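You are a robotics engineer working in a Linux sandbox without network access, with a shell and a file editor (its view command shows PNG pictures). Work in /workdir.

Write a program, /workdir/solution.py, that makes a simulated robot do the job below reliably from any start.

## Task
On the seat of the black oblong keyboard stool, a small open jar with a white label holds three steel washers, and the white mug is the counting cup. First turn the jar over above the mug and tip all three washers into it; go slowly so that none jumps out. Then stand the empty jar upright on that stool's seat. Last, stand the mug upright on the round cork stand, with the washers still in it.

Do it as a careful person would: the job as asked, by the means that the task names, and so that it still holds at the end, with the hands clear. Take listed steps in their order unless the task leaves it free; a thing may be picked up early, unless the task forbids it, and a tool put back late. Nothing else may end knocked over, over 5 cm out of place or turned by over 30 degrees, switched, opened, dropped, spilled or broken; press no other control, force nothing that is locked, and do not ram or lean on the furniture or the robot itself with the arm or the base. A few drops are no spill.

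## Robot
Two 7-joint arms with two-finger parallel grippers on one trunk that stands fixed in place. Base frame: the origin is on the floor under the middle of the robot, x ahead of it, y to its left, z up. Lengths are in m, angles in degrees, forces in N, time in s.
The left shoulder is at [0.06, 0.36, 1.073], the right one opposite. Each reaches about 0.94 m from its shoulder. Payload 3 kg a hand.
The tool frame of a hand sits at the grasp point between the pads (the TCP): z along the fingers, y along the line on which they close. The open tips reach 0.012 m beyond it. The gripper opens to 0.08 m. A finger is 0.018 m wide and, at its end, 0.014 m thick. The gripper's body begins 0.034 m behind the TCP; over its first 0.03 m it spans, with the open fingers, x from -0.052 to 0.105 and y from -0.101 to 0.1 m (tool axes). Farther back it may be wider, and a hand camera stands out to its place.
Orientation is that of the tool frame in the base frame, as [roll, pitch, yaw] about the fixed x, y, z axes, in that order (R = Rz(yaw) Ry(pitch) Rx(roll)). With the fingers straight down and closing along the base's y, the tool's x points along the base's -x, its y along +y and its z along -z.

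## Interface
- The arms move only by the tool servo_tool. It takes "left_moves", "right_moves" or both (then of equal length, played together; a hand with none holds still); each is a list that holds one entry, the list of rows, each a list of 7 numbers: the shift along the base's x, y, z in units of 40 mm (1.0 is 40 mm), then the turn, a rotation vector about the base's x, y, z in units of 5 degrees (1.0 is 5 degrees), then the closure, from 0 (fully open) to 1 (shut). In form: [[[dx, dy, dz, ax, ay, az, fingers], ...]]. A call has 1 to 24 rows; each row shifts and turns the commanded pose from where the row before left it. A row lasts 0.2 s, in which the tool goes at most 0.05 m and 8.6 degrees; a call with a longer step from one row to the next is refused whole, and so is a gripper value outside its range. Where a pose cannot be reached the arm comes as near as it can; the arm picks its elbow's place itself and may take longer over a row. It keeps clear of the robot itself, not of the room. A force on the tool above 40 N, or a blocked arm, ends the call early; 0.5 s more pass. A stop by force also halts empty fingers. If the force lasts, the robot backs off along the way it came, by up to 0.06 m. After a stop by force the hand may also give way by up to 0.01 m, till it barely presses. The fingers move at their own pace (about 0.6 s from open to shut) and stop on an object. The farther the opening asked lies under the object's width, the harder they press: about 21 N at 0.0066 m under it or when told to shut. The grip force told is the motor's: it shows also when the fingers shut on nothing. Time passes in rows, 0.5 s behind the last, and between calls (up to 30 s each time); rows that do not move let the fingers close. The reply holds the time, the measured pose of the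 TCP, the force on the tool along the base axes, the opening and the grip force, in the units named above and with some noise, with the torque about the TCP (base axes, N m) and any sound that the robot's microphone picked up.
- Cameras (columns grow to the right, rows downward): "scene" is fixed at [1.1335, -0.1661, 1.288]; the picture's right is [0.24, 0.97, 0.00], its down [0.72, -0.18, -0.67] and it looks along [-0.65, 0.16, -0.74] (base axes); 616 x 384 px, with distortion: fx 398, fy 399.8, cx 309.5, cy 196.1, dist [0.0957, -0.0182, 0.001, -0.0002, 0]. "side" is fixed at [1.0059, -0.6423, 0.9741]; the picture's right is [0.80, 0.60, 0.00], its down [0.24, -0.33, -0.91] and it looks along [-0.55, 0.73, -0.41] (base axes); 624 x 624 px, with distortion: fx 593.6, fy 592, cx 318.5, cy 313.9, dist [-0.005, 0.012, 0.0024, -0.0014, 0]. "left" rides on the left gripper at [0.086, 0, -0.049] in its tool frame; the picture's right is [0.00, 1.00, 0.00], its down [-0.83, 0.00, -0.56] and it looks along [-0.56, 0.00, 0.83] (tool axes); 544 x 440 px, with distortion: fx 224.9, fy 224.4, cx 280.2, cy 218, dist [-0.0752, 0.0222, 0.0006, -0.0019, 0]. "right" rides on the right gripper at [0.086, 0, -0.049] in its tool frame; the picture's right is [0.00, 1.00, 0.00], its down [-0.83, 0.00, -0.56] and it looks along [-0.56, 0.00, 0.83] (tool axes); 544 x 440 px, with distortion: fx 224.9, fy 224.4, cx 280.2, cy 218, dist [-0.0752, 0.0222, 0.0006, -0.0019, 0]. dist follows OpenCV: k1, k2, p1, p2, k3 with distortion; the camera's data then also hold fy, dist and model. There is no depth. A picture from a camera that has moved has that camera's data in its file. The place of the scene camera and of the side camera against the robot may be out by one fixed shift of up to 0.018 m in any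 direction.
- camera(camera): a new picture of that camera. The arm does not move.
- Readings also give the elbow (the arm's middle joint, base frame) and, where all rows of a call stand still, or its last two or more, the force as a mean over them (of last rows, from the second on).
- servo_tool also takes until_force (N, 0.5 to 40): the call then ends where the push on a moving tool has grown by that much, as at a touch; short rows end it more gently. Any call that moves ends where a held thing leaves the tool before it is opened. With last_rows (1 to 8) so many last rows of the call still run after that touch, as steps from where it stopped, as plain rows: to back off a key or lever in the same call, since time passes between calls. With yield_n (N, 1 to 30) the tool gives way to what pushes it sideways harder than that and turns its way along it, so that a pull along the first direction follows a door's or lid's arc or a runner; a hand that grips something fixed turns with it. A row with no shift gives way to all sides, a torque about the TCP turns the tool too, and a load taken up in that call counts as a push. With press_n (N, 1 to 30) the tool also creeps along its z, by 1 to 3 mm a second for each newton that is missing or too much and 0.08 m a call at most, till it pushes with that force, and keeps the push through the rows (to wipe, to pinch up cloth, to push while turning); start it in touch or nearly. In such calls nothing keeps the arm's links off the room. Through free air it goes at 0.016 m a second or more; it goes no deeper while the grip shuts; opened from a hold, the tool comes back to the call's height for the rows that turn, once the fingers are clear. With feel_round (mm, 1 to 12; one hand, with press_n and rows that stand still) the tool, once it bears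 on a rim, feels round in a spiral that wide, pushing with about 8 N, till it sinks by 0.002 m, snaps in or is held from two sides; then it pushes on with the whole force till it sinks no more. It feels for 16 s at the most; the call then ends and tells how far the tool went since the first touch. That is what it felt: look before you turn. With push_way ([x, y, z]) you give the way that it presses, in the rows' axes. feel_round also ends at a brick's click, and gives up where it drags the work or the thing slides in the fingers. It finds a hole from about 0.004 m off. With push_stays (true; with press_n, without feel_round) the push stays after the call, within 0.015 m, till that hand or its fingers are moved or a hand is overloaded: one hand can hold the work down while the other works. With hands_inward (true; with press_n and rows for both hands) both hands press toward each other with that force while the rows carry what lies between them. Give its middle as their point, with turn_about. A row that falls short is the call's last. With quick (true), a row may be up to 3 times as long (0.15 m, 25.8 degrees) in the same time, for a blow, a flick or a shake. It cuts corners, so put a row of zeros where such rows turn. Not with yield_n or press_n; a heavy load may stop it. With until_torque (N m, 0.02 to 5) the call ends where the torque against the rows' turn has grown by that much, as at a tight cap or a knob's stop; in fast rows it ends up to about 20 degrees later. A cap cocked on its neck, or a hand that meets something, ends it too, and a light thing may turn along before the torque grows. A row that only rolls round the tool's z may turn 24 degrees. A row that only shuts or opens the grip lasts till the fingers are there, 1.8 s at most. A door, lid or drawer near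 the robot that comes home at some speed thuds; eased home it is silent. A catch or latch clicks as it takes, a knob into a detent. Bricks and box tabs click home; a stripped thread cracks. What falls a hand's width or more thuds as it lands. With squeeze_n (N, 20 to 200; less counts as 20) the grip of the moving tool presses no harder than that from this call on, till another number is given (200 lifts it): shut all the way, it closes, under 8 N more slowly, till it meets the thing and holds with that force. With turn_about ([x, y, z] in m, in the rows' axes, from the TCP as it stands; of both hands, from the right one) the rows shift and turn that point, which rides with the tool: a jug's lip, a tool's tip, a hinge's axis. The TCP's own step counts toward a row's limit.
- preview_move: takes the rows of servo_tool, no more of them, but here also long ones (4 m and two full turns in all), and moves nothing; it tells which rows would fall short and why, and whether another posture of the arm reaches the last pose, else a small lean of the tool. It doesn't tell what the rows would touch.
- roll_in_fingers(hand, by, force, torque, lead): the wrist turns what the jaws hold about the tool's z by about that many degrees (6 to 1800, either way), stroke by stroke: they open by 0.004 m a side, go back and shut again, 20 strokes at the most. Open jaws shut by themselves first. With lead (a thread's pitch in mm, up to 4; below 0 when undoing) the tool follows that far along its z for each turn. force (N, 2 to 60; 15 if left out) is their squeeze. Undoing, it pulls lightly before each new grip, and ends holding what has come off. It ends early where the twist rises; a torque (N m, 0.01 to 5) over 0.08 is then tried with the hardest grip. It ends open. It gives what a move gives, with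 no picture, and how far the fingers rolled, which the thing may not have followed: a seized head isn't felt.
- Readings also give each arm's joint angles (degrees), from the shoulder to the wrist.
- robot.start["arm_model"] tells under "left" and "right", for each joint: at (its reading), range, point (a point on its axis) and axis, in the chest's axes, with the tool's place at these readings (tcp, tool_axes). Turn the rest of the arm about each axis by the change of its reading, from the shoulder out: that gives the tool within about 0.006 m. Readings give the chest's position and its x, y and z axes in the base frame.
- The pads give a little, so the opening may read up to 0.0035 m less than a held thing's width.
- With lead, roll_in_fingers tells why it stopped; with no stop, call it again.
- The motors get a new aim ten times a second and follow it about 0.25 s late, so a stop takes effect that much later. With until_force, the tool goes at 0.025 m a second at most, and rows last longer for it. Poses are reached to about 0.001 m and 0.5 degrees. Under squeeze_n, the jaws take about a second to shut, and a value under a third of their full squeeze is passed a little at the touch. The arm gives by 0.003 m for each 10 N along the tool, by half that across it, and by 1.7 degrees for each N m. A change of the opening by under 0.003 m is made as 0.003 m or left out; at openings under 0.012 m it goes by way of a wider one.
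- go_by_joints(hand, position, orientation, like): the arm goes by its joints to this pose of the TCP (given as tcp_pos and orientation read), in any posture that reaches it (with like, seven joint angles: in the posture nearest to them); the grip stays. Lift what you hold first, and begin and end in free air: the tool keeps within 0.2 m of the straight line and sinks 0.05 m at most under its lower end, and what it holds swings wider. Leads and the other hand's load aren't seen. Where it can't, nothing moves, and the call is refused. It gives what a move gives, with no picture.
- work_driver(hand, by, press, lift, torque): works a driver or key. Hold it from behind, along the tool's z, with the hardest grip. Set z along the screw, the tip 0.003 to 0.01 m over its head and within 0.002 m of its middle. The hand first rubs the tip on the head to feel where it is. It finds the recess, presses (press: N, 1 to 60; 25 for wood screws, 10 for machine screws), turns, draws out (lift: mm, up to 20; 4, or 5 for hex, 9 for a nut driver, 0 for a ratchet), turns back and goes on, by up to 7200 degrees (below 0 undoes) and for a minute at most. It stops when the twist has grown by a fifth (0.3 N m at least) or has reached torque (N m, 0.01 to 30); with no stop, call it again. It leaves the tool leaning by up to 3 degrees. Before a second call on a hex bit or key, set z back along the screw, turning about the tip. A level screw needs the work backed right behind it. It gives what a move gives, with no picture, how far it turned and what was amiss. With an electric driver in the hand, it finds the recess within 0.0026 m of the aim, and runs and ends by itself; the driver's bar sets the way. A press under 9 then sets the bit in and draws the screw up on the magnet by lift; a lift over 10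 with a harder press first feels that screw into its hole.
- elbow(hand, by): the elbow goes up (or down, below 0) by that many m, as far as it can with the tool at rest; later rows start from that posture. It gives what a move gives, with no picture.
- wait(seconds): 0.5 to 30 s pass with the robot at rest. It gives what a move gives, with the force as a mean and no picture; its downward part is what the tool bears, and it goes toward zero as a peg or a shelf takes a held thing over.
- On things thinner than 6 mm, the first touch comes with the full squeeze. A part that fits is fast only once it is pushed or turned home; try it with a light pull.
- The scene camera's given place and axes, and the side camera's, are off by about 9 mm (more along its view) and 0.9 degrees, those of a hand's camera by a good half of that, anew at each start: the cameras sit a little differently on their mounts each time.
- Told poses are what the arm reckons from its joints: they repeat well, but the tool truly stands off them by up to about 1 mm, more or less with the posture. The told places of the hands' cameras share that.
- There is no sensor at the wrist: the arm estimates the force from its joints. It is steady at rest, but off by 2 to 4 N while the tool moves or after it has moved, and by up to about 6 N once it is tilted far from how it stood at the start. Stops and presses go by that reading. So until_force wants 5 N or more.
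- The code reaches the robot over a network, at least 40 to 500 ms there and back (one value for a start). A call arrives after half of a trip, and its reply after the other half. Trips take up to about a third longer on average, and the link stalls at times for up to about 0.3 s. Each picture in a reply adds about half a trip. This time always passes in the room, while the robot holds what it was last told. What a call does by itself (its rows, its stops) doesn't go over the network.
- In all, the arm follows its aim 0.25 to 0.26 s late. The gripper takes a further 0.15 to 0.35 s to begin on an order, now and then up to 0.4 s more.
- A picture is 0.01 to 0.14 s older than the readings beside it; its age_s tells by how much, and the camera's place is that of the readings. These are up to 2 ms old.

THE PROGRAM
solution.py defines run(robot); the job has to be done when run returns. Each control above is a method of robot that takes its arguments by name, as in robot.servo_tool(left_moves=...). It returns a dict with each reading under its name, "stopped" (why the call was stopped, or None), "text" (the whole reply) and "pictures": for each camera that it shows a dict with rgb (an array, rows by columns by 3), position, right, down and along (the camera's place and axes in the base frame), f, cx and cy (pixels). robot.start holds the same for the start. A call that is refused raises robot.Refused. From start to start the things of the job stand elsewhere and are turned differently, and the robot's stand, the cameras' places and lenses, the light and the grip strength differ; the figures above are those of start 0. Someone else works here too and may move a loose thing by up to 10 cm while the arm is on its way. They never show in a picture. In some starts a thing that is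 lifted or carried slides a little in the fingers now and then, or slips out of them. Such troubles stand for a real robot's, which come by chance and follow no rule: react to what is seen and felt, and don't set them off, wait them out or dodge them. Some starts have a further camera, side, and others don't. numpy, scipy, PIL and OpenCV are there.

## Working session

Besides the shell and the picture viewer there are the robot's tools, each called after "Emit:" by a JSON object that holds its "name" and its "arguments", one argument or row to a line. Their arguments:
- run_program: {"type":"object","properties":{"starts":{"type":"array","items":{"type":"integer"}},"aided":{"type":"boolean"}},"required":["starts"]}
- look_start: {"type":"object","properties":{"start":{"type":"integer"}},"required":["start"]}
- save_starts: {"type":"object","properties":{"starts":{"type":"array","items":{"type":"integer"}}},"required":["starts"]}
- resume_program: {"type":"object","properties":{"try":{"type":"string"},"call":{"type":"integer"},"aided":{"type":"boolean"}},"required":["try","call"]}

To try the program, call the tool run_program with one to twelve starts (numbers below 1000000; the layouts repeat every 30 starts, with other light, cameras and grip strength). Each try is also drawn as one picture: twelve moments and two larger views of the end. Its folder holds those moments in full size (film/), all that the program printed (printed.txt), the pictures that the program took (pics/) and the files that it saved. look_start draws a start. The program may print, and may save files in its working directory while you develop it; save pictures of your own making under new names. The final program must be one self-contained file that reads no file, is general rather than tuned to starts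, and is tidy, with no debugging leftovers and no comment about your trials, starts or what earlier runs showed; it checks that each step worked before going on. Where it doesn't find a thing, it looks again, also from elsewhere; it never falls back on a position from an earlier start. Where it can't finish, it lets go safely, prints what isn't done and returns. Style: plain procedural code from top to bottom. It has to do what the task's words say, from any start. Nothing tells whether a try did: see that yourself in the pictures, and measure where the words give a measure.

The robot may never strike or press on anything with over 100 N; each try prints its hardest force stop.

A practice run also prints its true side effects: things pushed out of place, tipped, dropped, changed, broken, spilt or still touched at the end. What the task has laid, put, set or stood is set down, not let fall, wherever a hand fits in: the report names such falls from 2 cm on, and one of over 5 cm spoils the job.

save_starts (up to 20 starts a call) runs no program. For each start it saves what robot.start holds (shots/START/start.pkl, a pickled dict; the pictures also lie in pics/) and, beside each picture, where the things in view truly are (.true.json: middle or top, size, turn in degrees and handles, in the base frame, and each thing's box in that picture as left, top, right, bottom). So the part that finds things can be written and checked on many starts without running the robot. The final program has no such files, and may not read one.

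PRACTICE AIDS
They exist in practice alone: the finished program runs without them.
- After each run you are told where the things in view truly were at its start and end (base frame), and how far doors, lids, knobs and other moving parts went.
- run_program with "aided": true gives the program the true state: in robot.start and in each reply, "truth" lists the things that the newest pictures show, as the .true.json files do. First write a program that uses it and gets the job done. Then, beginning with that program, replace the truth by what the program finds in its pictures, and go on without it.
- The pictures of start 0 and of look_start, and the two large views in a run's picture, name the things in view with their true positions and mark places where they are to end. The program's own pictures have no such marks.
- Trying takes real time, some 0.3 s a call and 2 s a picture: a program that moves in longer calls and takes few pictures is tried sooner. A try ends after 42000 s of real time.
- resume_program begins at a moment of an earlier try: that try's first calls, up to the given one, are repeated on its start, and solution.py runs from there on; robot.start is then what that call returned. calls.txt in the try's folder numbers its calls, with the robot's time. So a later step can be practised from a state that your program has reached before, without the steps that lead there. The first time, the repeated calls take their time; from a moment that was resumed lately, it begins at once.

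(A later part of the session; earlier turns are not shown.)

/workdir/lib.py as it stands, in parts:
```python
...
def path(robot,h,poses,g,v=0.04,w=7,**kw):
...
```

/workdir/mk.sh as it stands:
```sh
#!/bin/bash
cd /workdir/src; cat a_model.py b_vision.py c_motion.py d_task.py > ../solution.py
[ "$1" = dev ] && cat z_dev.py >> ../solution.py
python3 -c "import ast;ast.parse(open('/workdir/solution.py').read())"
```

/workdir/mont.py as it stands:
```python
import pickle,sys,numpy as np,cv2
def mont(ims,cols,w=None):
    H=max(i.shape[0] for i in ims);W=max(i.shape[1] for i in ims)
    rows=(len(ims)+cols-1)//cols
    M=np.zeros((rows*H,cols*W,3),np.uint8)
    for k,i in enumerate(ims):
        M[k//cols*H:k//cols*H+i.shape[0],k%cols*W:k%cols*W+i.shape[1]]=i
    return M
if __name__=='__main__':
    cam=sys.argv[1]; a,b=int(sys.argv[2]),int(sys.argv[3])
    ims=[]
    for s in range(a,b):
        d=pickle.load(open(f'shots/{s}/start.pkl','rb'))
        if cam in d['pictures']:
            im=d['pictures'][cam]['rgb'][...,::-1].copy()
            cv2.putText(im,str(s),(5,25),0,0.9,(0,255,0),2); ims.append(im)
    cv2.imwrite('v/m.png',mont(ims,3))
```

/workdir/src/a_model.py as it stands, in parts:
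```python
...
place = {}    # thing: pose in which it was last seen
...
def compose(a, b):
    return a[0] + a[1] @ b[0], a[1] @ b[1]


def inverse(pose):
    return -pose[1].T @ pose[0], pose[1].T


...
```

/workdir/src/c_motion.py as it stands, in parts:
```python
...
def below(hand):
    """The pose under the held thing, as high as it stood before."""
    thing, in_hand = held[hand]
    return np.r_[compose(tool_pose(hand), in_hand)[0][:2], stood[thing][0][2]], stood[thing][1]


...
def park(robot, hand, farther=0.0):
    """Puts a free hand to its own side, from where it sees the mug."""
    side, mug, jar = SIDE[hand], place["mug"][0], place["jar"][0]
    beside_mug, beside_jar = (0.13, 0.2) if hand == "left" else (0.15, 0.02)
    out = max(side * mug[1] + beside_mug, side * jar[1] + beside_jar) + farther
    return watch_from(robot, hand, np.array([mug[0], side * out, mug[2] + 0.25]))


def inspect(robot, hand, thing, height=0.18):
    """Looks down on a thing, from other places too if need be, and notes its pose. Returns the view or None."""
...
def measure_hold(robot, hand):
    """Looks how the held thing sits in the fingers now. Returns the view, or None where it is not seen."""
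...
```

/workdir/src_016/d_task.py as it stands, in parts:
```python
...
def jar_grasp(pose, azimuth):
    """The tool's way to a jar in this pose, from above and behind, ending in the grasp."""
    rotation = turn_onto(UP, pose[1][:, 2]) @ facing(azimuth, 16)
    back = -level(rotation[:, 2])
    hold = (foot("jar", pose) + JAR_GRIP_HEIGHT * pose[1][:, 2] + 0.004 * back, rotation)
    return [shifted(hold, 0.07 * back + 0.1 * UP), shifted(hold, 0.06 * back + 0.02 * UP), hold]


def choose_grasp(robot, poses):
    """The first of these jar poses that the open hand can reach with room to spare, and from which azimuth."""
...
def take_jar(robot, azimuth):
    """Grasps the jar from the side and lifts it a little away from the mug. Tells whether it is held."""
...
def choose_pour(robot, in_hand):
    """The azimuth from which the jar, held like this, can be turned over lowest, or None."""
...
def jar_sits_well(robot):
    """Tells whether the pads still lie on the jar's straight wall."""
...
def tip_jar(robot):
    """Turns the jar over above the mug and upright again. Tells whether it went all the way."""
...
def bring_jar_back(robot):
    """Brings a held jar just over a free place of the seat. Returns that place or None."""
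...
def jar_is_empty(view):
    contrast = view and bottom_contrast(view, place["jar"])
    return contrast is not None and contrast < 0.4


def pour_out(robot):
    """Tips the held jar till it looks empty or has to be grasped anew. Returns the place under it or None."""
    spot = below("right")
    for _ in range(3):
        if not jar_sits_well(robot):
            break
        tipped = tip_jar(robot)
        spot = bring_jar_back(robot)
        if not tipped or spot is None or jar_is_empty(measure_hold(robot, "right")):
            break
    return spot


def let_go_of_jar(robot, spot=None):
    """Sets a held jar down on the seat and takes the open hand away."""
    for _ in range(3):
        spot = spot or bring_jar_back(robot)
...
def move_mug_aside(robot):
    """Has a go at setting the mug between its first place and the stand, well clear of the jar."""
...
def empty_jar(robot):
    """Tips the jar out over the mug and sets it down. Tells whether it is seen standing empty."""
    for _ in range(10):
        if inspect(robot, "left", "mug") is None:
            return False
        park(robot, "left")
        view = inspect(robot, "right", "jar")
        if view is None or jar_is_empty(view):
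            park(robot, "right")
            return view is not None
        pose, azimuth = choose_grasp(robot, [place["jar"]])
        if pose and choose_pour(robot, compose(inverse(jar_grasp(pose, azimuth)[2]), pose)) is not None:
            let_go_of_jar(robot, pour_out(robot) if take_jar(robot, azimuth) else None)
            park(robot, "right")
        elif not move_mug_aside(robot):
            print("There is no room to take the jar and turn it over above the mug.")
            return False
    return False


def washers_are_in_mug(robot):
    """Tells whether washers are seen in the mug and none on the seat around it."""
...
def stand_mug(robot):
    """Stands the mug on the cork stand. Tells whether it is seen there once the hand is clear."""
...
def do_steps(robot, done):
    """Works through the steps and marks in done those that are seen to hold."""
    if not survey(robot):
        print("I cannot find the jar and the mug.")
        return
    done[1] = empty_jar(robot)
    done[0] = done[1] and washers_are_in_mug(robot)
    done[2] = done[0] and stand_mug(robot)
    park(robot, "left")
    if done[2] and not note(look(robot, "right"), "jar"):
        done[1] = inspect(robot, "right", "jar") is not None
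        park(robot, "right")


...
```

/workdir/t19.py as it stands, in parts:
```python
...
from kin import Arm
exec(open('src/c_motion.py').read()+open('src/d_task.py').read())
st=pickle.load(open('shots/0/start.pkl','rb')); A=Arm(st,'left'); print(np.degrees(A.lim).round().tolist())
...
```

View /workdir/v/m.png

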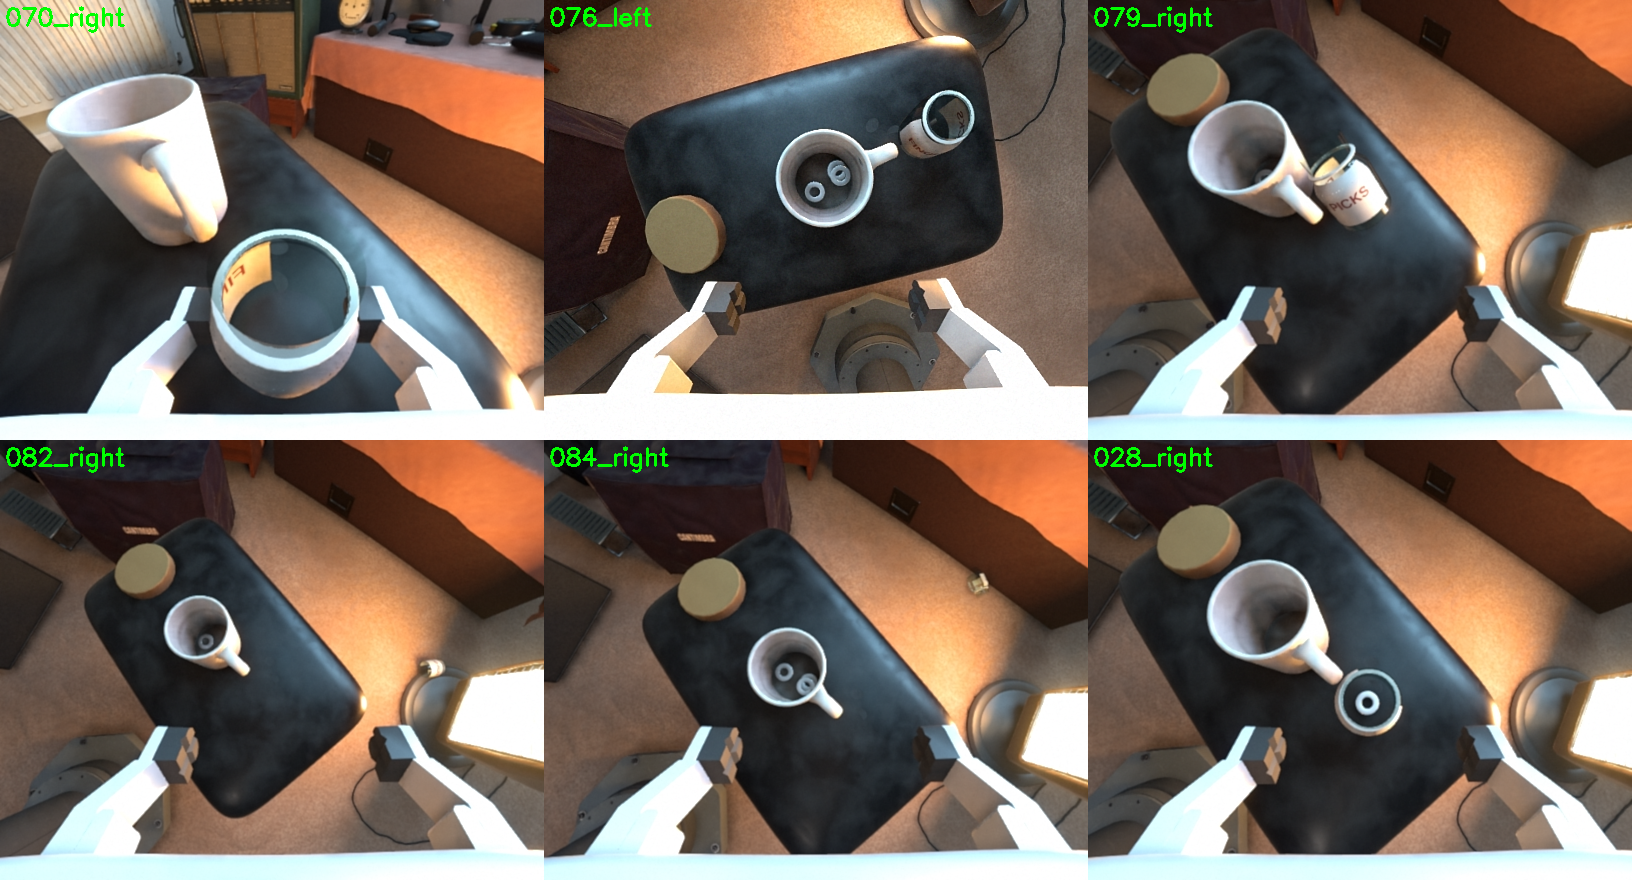

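```bash
cd /workdir && cp -r src src_019 && python3 - <<'EOF'
def sub(path, a, b):
    s=open(path).read(); assert s.count(a)==1,(path,a,s.count(a)); open(path,'w').write(s.replace(a,b))
P='src/d_task.py'
sub(P,'''    """Tips the held jar till it looks empty or has to be grasped anew. Returns the place under it or None."""
    spot = below("right")
    for _ in range(3):
        if not jar_sits_well(robot):
            break
        tipped = tip_jar(robot)
        spot = bring_jar_back(robot)
        if not tipped or spot is None or jar_is_empty(measure_hold(robot, "right")):
            break
    return spot
''','''    """Tips the held jar till it looks empty or has to be grasped anew.

    Returns the place under it or None, and whether it looks empty."""
    spot = below("right")
    for _ in range(3):
        if not jar_sits_well(robot):
            break
        tipped = tip_jar(robot)
        spot = bring_jar_back(robot)
        if not tipped or spot is None:
            break
        if jar_is_empty(measure_hold(robot, "right")):
            return spot, True
    return spot, False
''')
sub(P,'''    """Tips the jar out over the mug and sets it down. Tells whether it is seen standing empty."""
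    for _ in range(10):
        if inspect(robot, "left", "mug") is None:
            return False
        park(robot, "left")
        view = inspect(robot, "right", "jar")
        if view is None or jar_is_empty(view):
            park(robot, "right")
            return view is not None
        pose, azimuth = choose_grasp(robot, [place["jar"]])
        if pose and choose_pour(robot, compose(inverse(jar_grasp(pose, azimuth)[2]), pose)) is not None:
            let_go_of_jar(robot, pour_out(robot) if take_jar(robot, azimuth) else None)
            park(robot, "right")
        elif not move_mug_aside(robot):
            print("There is no room to take the jar and turn it over above the mug.")
            return False
    return False
''','''    """Tips the jar out over the mug and sets it down. Tells whether it was seen empty, and seen standing so."""
    empty = False
    for _ in range(10):
        if inspect(robot, "left", "mug") is None:
            break
        park(robot, "left")
        view = inspect(robot, "right", "jar")
        if view is None or jar_is_empty(view):
            park(robot, "right")
            return (True, True) if view else (empty, False)
        pose, azimuth = choose_grasp(robot, [place["jar"]])
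        if pose and choose_pour(robot, compose(inverse(jar_grasp(pose, azimuth)[2]), pose)) is not None:
            spot, empty = pour_out(robot) if take_jar(robot, azimuth) else (None, False)
            let_go_of_jar(robot, spot)
            park(robot, "right")
        elif not move_mug_aside(robot):
            print("There is no room to take the jar and turn it over above the mug.")
            break
    return empty, False
''')
sub(P,'''    done[1] = empty_jar(robot)
    done[0] = done[1] and washers_are_in_mug(robot)
    done[2] = done[0] and stand_mug(robot)
''','''    empty, done[1] = empty_jar(robot)
    done[0] = empty and washers_are_in_mug(robot)
    done[2] = done[0] and done[1] and stand_mug(robot)
''')
EOF
./mk.sh; python3 - <<'EOF'
import cv2,sys
sys.path.insert(0,'/workdir')
from mont import mont
ims=[]
for s in (288,222,233,321):
    im=cv2.imread(f'/workdir/runs/019_start{s}/film.png')[600:]; cv2.putText(im,str(s),(5,30),0,1,(0,255,0),2); ims.append(im)
cv2.imwrite('/workdir/v/m.png',mont(ims,1))
EOF
```

```text
(no output)
```

View /workdir/v/m.png

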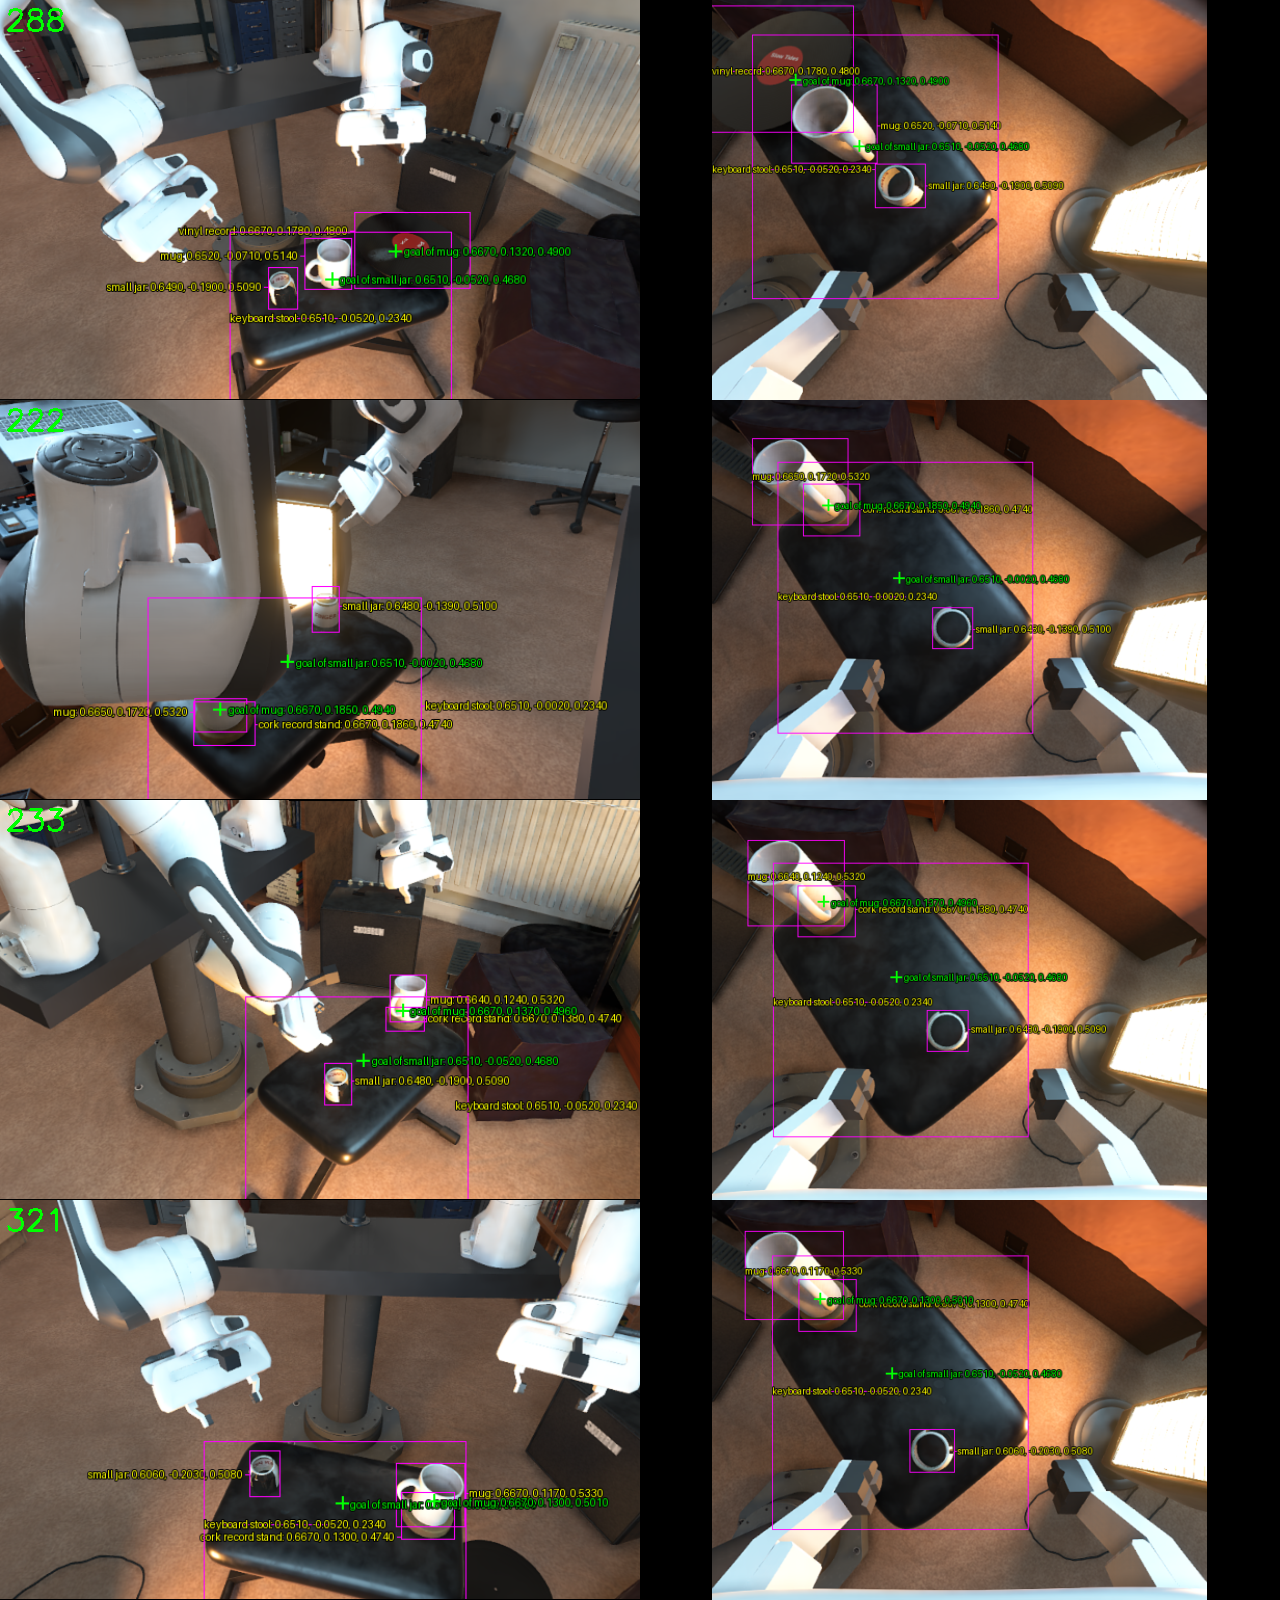

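Emit:
{"name": "run_program", "arguments": {
  "starts": [400,401,402,403,404,405,406,407,408,409,410,411]
}}

```text
start 400: the program ran to its end; ended at 155 s after 99 calls; force stops 0; side effects: none; picture: runs/020_start400/film.png
truly, at the start (base frame, m): small jar middle [0.652, -0.21, 0.509], turned -90.0 degrees; mug middle [0.652, -0.121, 0.514], turned -92.0 degrees; washer middle [0.65, -0.21, 0.472], turned -90.0 degrees; washer middle [0.65, -0.21, 0.474], turned -90.0 degrees; washer middle [0.65, -0.21, 0.477], turned -90.0 degrees; stool seat top [0.651, -0.102, 0.468], turned -100.0 degrees; cork record stand middle [0.667, 0.084, 0.474], turned -91.0 degrees
truly, at the end (base frame, m): small jar middle [0.649, -0.241, 0.509], turned -85.0 degrees; mug middle [0.667, 0.071, 0.533], turned -94.0 degrees; washer middle [0.651, 0.095, 0.496], turned 143.0 degrees; washer middle [0.656, 0.091, 0.494], turned 85.0 degrees; washer middle [0.667, 0.098, 0.491], turned 122.0 degrees; stool seat top [0.651, -0.102, 0.468], turned -100.0 degrees; cork record stand middle [0.667, 0.084, 0.474], turned -91.0 degrees; keyboard stool middle [0.651, -0.102, 0.234], turned -100.0 degrees
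All done.

start 401: the program ran to its end; ended at 284 s after 162 calls; force stops 0; side effects: none; picture: runs/020_start401/film.png
truly, at the start (base frame, m): small jar middle [0.652, -0.16, 0.509], turned -90.0 degrees; mug middle [0.652, -0.071, 0.514], turned -92.0 degrees; washer middle [0.65, -0.16, 0.472], turned -90.0 degrees; washer middle [0.65, -0.16, 0.474], turned -90.0 degrees; washer middle [0.65, -0.16, 0.477], turned -90.0 degrees; stool seat top [0.651, -0.052, 0.468], turned -100.0 degrees; cork record stand middle [0.668, 0.137, 0.474], turned -89.0 degrees
truly, at the end (base frame, m): small jar middle [0.647, -0.19, 0.509], turned -84.0 degrees; mug middle [0.668, 0.124, 0.532], turned -91.0 degrees; washer middle [0.665, 0.141, 0.492], turned -155.0 degrees; washer middle [0.645, 0.155, 0.5], turned -72.0 degrees; washer middle [0.683, 0.134, 0.494], turned 146.0 degrees; stool seat top [0.651, -0.052, 0.468], turned -100.0 degrees; cork record stand middle [0.668, 0.137, 0.474], turned -89.0 degrees; keyboard stool middle [0.651, -0.052, 0.234], turned -100.0 degrees
All done.

start 402: the program ran to its end; ended at 173 s after 121 calls; force stops 0; side effects: none; picture: runs/020_start402/film.png
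truly, at the start (base frame, m): small jar middle [0.652, -0.11, 0.509], turned -90.0 degrees; mug middle [0.652, -0.021, 0.514], turned -92.0 degrees; washer middle [0.65, -0.11, 0.472], turned -90.0 degrees; washer middle [0.65, -0.11, 0.474], turned -90.0 degrees; washer middle [0.65, -0.11, 0.477], turned -90.0 degrees; stool seat top [0.651, -0.002, 0.468], turned -100.0 degrees; cork record stand middle [0.667, 0.183, 0.474], turned -90.0 degrees
truly, at the end (base frame, m): small jar middle [0.646, -0.149, 0.509], turned -84.0 degrees; mug middle [0.668, 0.17, 0.533], turned -91.0 degrees; washer middle [0.673, 0.201, 0.492], turned -131.0 degrees; washer middle [0.66, 0.18, 0.495], turned 170.0 degrees; washer middle [0.667, 0.182, 0.492], turned 172.0 degrees; stool seat top [0.651, -0.002, 0.468], turned -100.0 degrees; cork record stand middle [0.667, 0.183, 0.474], turned -90.0 degrees; keyboard stool middle [0.651, -0.002, 0.234], turned -100.0 degrees
All done.

start 403: the program ran to its end; ended at 148 s after 99 calls; force stops 0; side effects: none; picture: runs/020_start403/film.png
truly, at the start (base frame, m): small jar middle [0.652, -0.21, 0.509], turned -90.0 degrees; mug middle [0.652, -0.121, 0.514], turned -92.0 degrees; washer middle [0.65, -0.21, 0.472], turned -90.0 degrees; washer middle [0.65, -0.21, 0.474], turned -90.0 degrees; washer middle [0.65, -0.21, 0.477], turned -90.0 degrees; stool seat top [0.651, -0.102, 0.468], turned -100.0 degrees; cork record stand middle [0.668, 0.087, 0.474], turned -88.0 degrees
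truly, at the end (base frame, m): small jar middle [0.652, -0.234, 0.51], turned -87.0 degrees; mug middle [0.669, 0.072, 0.532], turned -89.0 degrees; washer middle [0.688, 0.083, 0.492], turned -180.0 degrees; washer middle [0.661, 0.101, 0.493], turned -146.0 degrees; washer middle [0.663, 0.086, 0.492], turned -161.0 degrees; stool seat top [0.651, -0.102, 0.468], turned -100.0 degrees; cork record stand middle [0.668, 0.087, 0.474], turned -88.0 degrees; keyboard stool middle [0.651, -0.102, 0.234], turned -100.0 degrees
All done.

start 404: the program ran to its end; ended at 133 s after 99 calls; force stops 0; side effects: none; picture: runs/020_start404/film.png
truly, at the start (base frame, m): small jar middle [0.652, -0.16, 0.509], turned -90.0 degrees; mug middle [0.652, -0.071, 0.514], turned -92.0 degrees; washer middle [0.65, -0.16, 0.477], turned -90.0 degrees; stool seat top [0.651, -0.052, 0.468], turned -100.0 degrees; cork record stand middle [0.668, 0.138, 0.474], turned -89.0 degrees
truly, at the end (base frame, m): small jar middle [0.651, -0.184, 0.51], turned -90.0 degrees; mug middle [0.671, 0.125, 0.532], turned -89.0 degrees; washer middle [0.658, 0.147, 0.494], turned 152.0 degrees; washer middle [0.668, 0.147, 0.491], turned -107.0 degrees; washer middle [0.662, 0.142, 0.497], turned -157.0 degrees; stool seat top [0.651, -0.052, 0.468], turned -100.0 degrees; cork record stand middle [0.668, 0.138, 0.474], turned -89.0 degrees; keyboard stool middle [0.651, -0.052, 0.234], turned -100.0 degrees
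All done.

start 405: the program ran to its end; ended at 136 s after 99 calls; force stops 0; side effects: none; picture: runs/020_start405/film.png
truly, at the start (base frame, m): small jar middle [0.652, -0.11, 0.509], turned -90.0 degrees; mug middle [0.652, -0.021, 0.514], turned -92.0 degrees; washer middle [0.65, -0.11, 0.472], turned -90.0 degrees; washer middle [0.65, -0.11, 0.474], turned -90.0 degrees; washer middle [0.65, -0.11, 0.477], turned -90.0 degrees; stool seat top [0.651, -0.002, 0.468], turned -100.0 degrees; cork record stand middle [0.668, 0.183, 0.474], turned -89.0 degrees
truly, at the end (base frame, m): small jar middle [0.661, -0.136, 0.509], turned -99.0 degrees; mug middle [0.67, 0.169, 0.533], turned -89.0 degrees; washer middle [0.664, 0.204, 0.492], turned -87.0 degrees; washer middle [0.67, 0.186, 0.495], turned -166.0 degrees; washer middle [0.65, 0.189, 0.492], turned -85.0 degrees; stool seat top [0.651, -0.002, 0.468], turned -100.0 degrees; cork record stand middle [0.668, 0.183, 0.474], turned -89.0 degrees; keyboard stool middle [0.651, -0.002, 0.234], turned -100.0 degrees
All done.

start 406: the program ran to its end; ended at 145 s after 101 calls; force stops 0; side effects: none; picture: runs/020_start406/film.png
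truly, at the start (base frame, m): small jar middle [0.652, -0.21, 0.509], turned -90.0 degrees; mug middle [0.652, -0.121, 0.514], turned -92.0 degrees; washer middle [0.65, -0.21, 0.472], turned -90.0 degrees; washer middle [0.65, -0.21, 0.474], turned -90.0 degrees; washer middle [0.65, -0.21, 0.477], turned -90.0 degrees; stool seat top [0.651, -0.102, 0.468], turned -100.0 degrees; cork record stand middle [0.668, 0.085, 0.474], turned -88.0 degrees
truly, at the end (base frame, m): small jar middle [0.653, -0.233, 0.509], turned -90.0 degrees; mug middle [0.667, 0.071, 0.533], turned -92.0 degrees; washer middle [0.682, 0.076, 0.493], turned 153.0 degrees; washer middle [0.658, 0.098, 0.494], turned 179.0 degrees; washer middle [0.653, 0.101, 0.491], turned -76.0 degrees; stool seat top [0.651, -0.102, 0.468], turned -100.0 degrees; cork record stand middle [0.668, 0.085, 0.474], turned -88.0 degrees; keyboard stool middle [0.651, -0.102, 0.234], turned -100.0 degrees
All done.

start 407: the program ran to its end; ended at 134 s after 99 calls; force stops 0; side effects: none; picture: runs/020_start407/film.png
truly, at the start (base frame, m): small jar middle [0.652, -0.16, 0.509], turned -90.0 degrees; mug middle [0.652, -0.071, 0.514], turned -92.0 degrees; washer middle [0.65, -0.16, 0.472], turned -90.0 degrees; washer middle [0.65, -0.16, 0.474], turned -90.0 degrees; washer middle [0.65, -0.16, 0.477], turned -90.0 degrees; stool seat top [0.651, -0.052, 0.468], turned -100.0 degrees; cork record stand middle [0.668, 0.134, 0.474], turned -88.0 degrees
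truly, at the end (base frame, m): small jar middle [0.647, -0.191, 0.509], turned -90.0 degrees; mug middle [0.667, 0.121, 0.533], turned -91.0 degrees; washer middle [0.665, 0.156, 0.493], turned -107.0 degrees; washer middle [0.671, 0.156, 0.491], turned -169.0 degrees; washer middle [0.679, 0.135, 0.494], turned 101.0 degrees; stool seat top [0.651, -0.052, 0.468], turned -100.0 degrees; cork record stand middle [0.668, 0.134, 0.474], turned -88.0 degrees; keyboard stool middle [0.651, -0.052, 0.234], turned -100.0 degrees
All done.

start 408: the program ran to its end; ended at 181 s after 121 calls; force stops 0; side effects: none; picture: runs/020_start408/film.png
truly, at the start (base frame, m): small jar middle [0.652, -0.16, 0.509], turned -90.0 degrees; mug middle [0.652, -0.071, 0.514], turned -92.0 degrees; washer middle [0.65, -0.16, 0.472], turned -90.0 degrees; washer middle [0.65, -0.16, 0.474], turned -90.0 degrees; washer middle [0.65, -0.16, 0.477], turned -90.0 degrees; stool seat top [0.651, -0.052, 0.468], turned -100.0 degrees; cork record stand middle [0.668, 0.132, 0.474], turned -89.0 degrees
truly, at the end (base frame, m): small jar middle [0.653, -0.183, 0.509], turned -85.0 degrees; mug middle [0.668, 0.116, 0.533], turned -92.0 degrees; washer middle [0.66, 0.143, 0.492], turned -179.0 degrees; washer middle [0.655, 0.121, 0.495], turned 156.0 degrees; washer middle [0.682, 0.13, 0.493], turned 117.0 degrees; stool seat top [0.651, -0.052, 0.468], turned -100.0 degrees; cork record stand middle [0.668, 0.132, 0.474], turned -89.0 degrees; keyboard stool middle [0.651, -0.052, 0.234], turned -100.0 degrees
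All done.

start 409: the program ran to its end; ended at 138 s after 99 calls; force stops 0; side effects: none; picture: runs/020_start409/film.png
truly, at the start (base frame, m): small jar middle [0.652, -0.16, 0.509], turned -90.0 degrees; mug middle [0.652, -0.071, 0.514], turned -92.0 degrees; washer middle [0.65, -0.16, 0.472], turned -90.0 degrees; washer middle [0.65, -0.16, 0.474], turned -90.0 degrees; washer middle [0.65, -0.16, 0.477], turned -90.0 degrees; stool seat top [0.651, -0.052, 0.468], turned -100.0 degrees; cork record stand middle [0.667, 0.134, 0.474], turned -90.0 degrees
truly, at the end (base frame, m): small jar middle [0.652, -0.184, 0.51], turned -90.0 degrees; mug middle [0.667, 0.12, 0.533], turned -91.0 degrees; washer middle [0.661, 0.155, 0.491], turned -112.0 degrees; washer middle [0.667, 0.132, 0.492], turned 146.0 degrees; washer middle [0.65, 0.131, 0.494], turned 149.0 degrees; stool seat top [0.651, -0.052, 0.468], turned -100.0 degrees; cork record stand middle [0.667, 0.134, 0.474], turned -91.0 degrees; keyboard stool middle [0.651, -0.052, 0.234], turned -100.0 degrees
All done.

start 410: the program ran to its end; ended at 143 s after 99 calls; force stops 0; side effects: none; picture: runs/020_start410/film.png
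truly, at the start (base frame, m): small jar middle [0.652, -0.16, 0.509], turned -90.0 degrees; mug middle [0.652, -0.071, 0.514], turned -92.0 degrees; stool seat top [0.651, -0.052, 0.468], turned -100.0 degrees; cork record stand middle [0.667, 0.137, 0.474], turned -93.0 degrees
truly, at the end (base frame, m): small jar middle [0.652, -0.184, 0.51], turned -87.0 degrees; mug middle [0.669, 0.121, 0.533], turned -90.0 degrees; washer middle [0.65, 0.145, 0.494], turned 160.0 degrees; washer middle [0.655, 0.135, 0.492], turned 134.0 degrees; washer middle [0.674, 0.152, 0.491], turned -132.0 degrees; stool seat top [0.651, -0.052, 0.468], turned -100.0 degrees; cork record stand middle [0.667, 0.137, 0.474], turned -93.0 degrees; keyboard stool middle [0.651, -0.052, 0.234], turned -100.0 degrees
All done.

start 411: the program ran to its end; ended at 148 s after 99 calls; force stops 0; side effects: none; picture: runs/020_start411/film.png
truly, at the start (base frame, m): small jar middle [0.652, -0.16, 0.509], turned -90.0 degrees; mug middle [0.652, -0.071, 0.514], turned -92.0 degrees; washer middle [0.65, -0.16, 0.472], turned -90.0 degrees; washer middle [0.65, -0.16, 0.474], turned -90.0 degrees; washer middle [0.65, -0.16, 0.477], turned -90.0 degrees; cork record stand middle [0.668, 0.135, 0.474], turned -89.0 degrees
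truly, at the end (base frame, m): small jar middle [0.655, -0.185, 0.509], turned -90.0 degrees; mug middle [0.666, 0.122, 0.532], turned -93.0 degrees; washer middle [0.664, 0.158, 0.49], turned -57.0 degrees; washer middle [0.65, 0.128, 0.493], turned -106.0 degrees; washer middle [0.653, 0.152, 0.493], turned -118.0 degrees; stool seat top [0.651, -0.052, 0.468], turned -100.0 degrees; cork record stand middle [0.668, 0.135, 0.474], turned -89.0 degrees; keyboard stool middle [0.651, -0.052, 0.234], turned -100.0 degrees
All done.
```

```bash
cd /workdir && python3 - <<'EOF'
import cv2,glob,json
from mont import mont
ims=[]
for s in range(400,412):
    d=f'runs/020_start{s}'
    im=cv2.imread(d+'/film.png')[600:,712:1207]; im=cv2.resize(im,(400,323)); cv2.putText(im,str(s),(300,30),0,1,(0,255,0),2); ims.append(im)
for s in range(400,412):
    L=sorted(glob.glob(f'runs/020_start{s}/pics/*_left.png'))
    im=cv2.imread(L[-2]); im=cv2.resize(im[80:330,120:430],(400,323)); cv2.putText(im,str(s),(300,30),0,1,(0,255,0),2); ims.append(im)
cv2.imwrite('v/m.png',mont(ims[:12],4)); cv2.imwrite('v/m2.png',mont(ims[12:],4))
for s in (400,401,402,408):
    print(s,' '.join(l.split()[1]+l.split()[3][0] for l in open(f'runs/020_start{s}/calls.txt')))
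EOF
```

```text
400 0.2c 0.6c 8.1g 9.1s 9.3c 11.2s 11.4c 13.3s 13.6c 15.3s 19.5g 20.5s 20.7c 22.2s 22.4c 24.9s 25.1c 27.0s 31.9s 32.1c 34.2s 35.6s 35.8c 36.3p 37.4p 39.2s 39.5c 39.9c 41.8s 42.0c 45.6s 45.8c 47.9s 49.9s 50.1c 51.7p 55.4s 55.6c 56.1c 62.0s 62.9s 63.2c 68.9s 74.5s 77.6s 79.9w 85.5s 90.4s 90.7c 91.5p 91.8c 95.7s 95.9c 98.8s 99.1c 100.8s 103.7s 106.3s 108.0s 108.3c 110.3s 111.8s 112.0c 114.6s 116.4s 116.7c 117.8s 118.1c 118.5c 120.6s 120.9c 121.3p 123.9s 124.2c 127.8s 128.0c 129.5s 129.7c 130.4c 132.1s 132.3c 133.0c 136.0s 136.2c 136.8c 139.9s 140.2c 140.8c 144.5s 144.7c 146.5s 148.6s 150.2s 150.4c 150.8c 152.9s 153.2c 154.3s 154.6c
401 0.2c 0.7c 8.4g 9.4s 9.8c 11.9s 12.2c 14.2s 14.6c 16.2s 20.6g 21.6s 22.0c 23.9s 24.3c 26.8s 27.2c 29.2s 36.6s 37.0c 39.2s 40.9s 41.2c 41.8p 43.0p 44.9s 45.2c 45.7c 47.7s 48.1c 51.9s 52.3c 54.5s 57.0s 57.3c 59.7s 60.1c 61.9s 64.9s 66.8s 68.7s 69.0c 71.1s 72.8s 73.1c 73.7p 75.1p 76.9s 77.2c 77.8c 79.9s 80.3c 83.9s 84.3c 86.5s 88.5s 88.9c 90.5p 94.2s 94.6c 95.2c 101.2s 102.3s 102.6c 108.5s 114.3s 117.5s 119.9w 125.5s 130.7s 131.1c 132.2p 132.6c 133.3c 137.4s 137.7c 142.9s 143.2c 145.1s 148.2s 150.6s 152.4s 152.8c 154.9s 157.1s 157.4c 158.2p 159.5p 161.2s 161.6c 162.1c 164.3s 164.6c 168.3s 168.6c 171.0s 173.1s 173.4c 175.2p 177.9s 178.2c 178.9c 184.9s 186.0s 186.3c 192.2s 197.9s 201.2s 203.5w 209.2s 214.3s 214.7c 215.7p 216.1c 220.7s 221.0c 225.0s 225.4c 227.2s 230.2s 232.0s 233.8s 234.2c 236.2s 237.7s 238.0c 239.9s 241.8s 242.2c 243.5s 243.8c 244.4c 246.6s 247.1c 247.6p 250.3s 250.7c 254.3s 254.7c 256.4s 256.7c 257.5c 259.5s 259.9c 260.6c 263.7s 264.0c 264.8c 268.0s 268.4c 269.1c 272.8s 273.1c 275.0s 277.0s 278.5s 278.9c 279.5c 281.8s 282.1c 283.4s 283.8c
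402 0.1c 0.2c 7.7g 8.5s 8.6c 10.3s 10.3c 11.9s 12.0c 13.2s 17.4g 18.4s 18.4c 19.6s 19.7c 21.9s 22.0c 23.7s 29.8s 29.9c 31.6s 32.8s 32.8c 33.0p 33.9p 33.9p 34.0p 35.6s 35.6c 35.8c 37.5s 37.5c 40.8s 40.9c 42.6s 44.4s 44.4c 45.6p 49.0s 49.1c 49.4c 54.9s 55.7s 55.7c 61.2s 66.6s 69.5s 71.6w 77.0s 81.8s 81.8c 82.4p 82.5c 86.3s 86.4c 86.7c 88.1p 90.6s 90.6c 91.0c 96.5s 97.2s 97.3c 102.8s 108.1s 111.1s 113.2w 118.5s 123.3s 123.3c 124.0p 124.0c 126.9s 127.0c 127.3c 130.2s 130.2c 131.6s 134.4s 135.8s 137.3s 137.4c 139.1s 140.3s 140.3c 141.8s 143.3s 143.4c 144.3s 144.4c 144.5c 146.4s 146.5c 146.6p 149.0s 149.0c 152.3s 152.3c 153.8s 153.9c 154.3c 155.8s 155.8c 156.2c 158.7s 158.7c 159.1c 162.0s 162.0c 162.4c 165.5s 165.6c 167.1s 168.8s 170.0s 170.1c 170.2c 172.1s 172.1c 173.0s 173.1c
408 0.1c 0.5c 8.1g 9.0s 9.3c 11.1s 11.3c 13.2s 13.4c 14.8s 19.0g 19.9s 20.2c 22.4s 22.6c 25.8s 26.1c 27.9s 35.5s 35.7c 37.6s 39.1s 39.3c 39.7p 40.8p 42.6s 42.9c 43.2c 45.1s 45.4c 48.8s 49.0c 51.3s 53.2s 53.5c 55.0s 55.2c 57.7s 60.6s 62.5s 64.2s 64.4c 66.3s 67.6s 67.8c 68.3p 69.4p 71.3s 71.5c 71.9c 73.8s 74.0c 77.7s 77.9c 79.9s 81.8s 82.0c 83.5p 86.2s 86.4c 86.9c 92.7s 93.6s 93.8c 99.5s 105.0s 108.1s 110.3w 115.9s 120.8s 121.1c 121.9p 122.1c 125.0s 125.2c 128.7s 128.9c 130.4s 133.3s 135.1s 136.8s 137.0c 138.9s 140.2s 140.4c 141.9s 143.7s 143.9c 145.0s 145.2c 145.6c 147.8s 148.0c 148.5p 150.8s 151.0c 154.5s 154.7c 156.2s 156.5c 157.0c 158.7s 158.9c 159.5c 162.4s 162.6c 163.2c 166.3s 166.5c 167.1c 171.0s 171.2c 172.9s 175.0s 176.8s 177.0c 177.5c 179.5s 179.7c 180.8s 181.0c
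```

View /workdir/v/m.png

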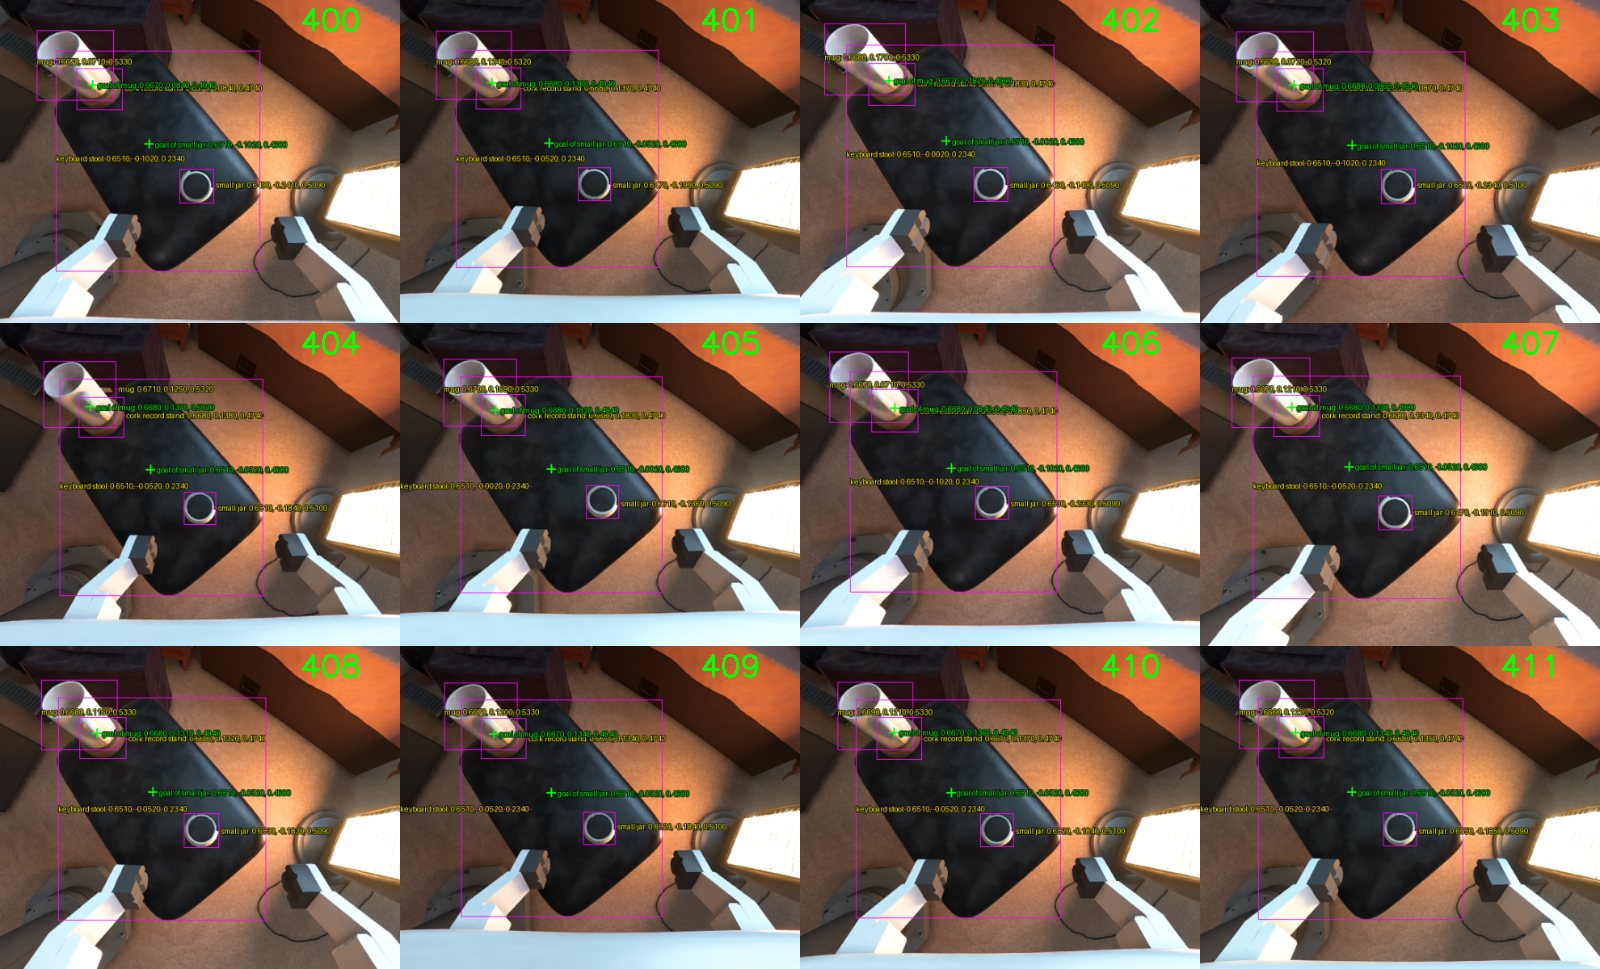

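View /workdir/v/m2.png

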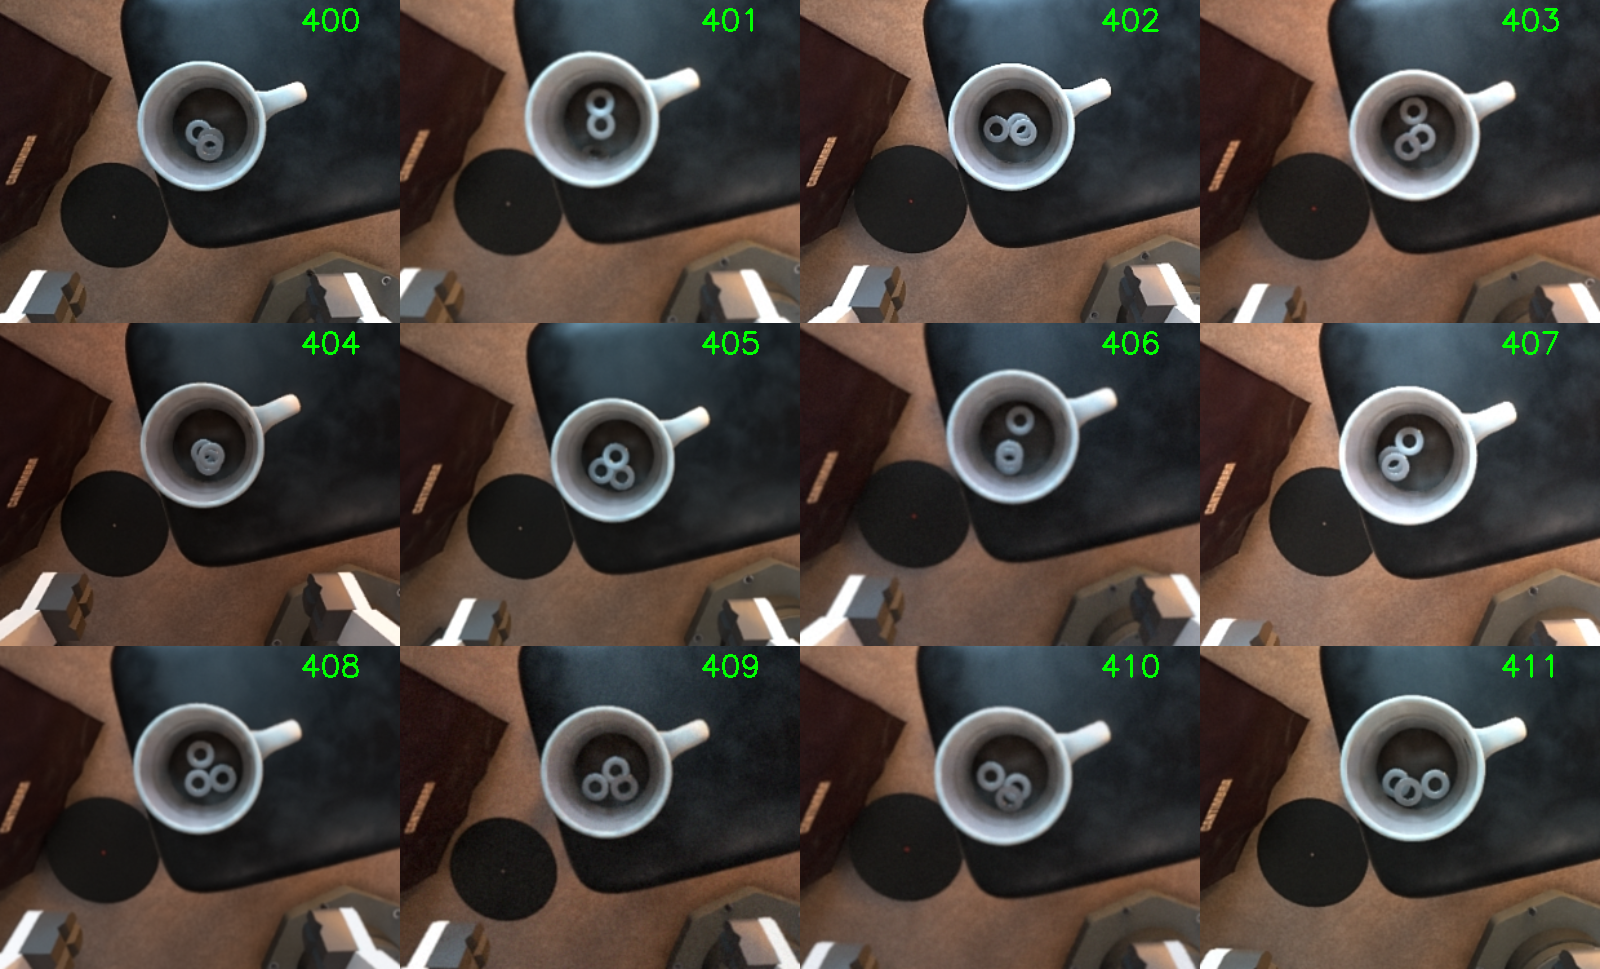

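```bash
cd /workdir && python3 - <<'EOF'
import cv2,glob,json
from mont import mont
def cams(s):
    C=[l.split() for l in open(f'runs/020_start{s}/calls.txt') if 'camera' in l]
    L=sorted(p for p in glob.glob(f'runs/020_start{s}/pics/*.png') if '/000_' not in p)
    assert len(C)==len(L),(len(C),len(L))
    return {c[1]:p for c,p in zip(C,L)}
ims=[]
for s,ts in ((401,['52.3','57.3','60.1','132.6','133.3','137.7','143.2','152.8','157.4']),(402,['44.4','82.5','86.4','86.7','124.0','127.0','127.3']),(408,['49.0','53.5','55.2','82.0'])):
    c=cams(s)
    for t in ts:
        im=cv2.imread(c[t]); im=cv2.resize(im,(400,323)); cv2.putText(im,f'{s} {t}s',(5,25),0,0.8,(0,255,0),2); ims.append(im)
cv2.imwrite('v/m.png',mont(ims,4))
EOF
```

```text
(no output)
```

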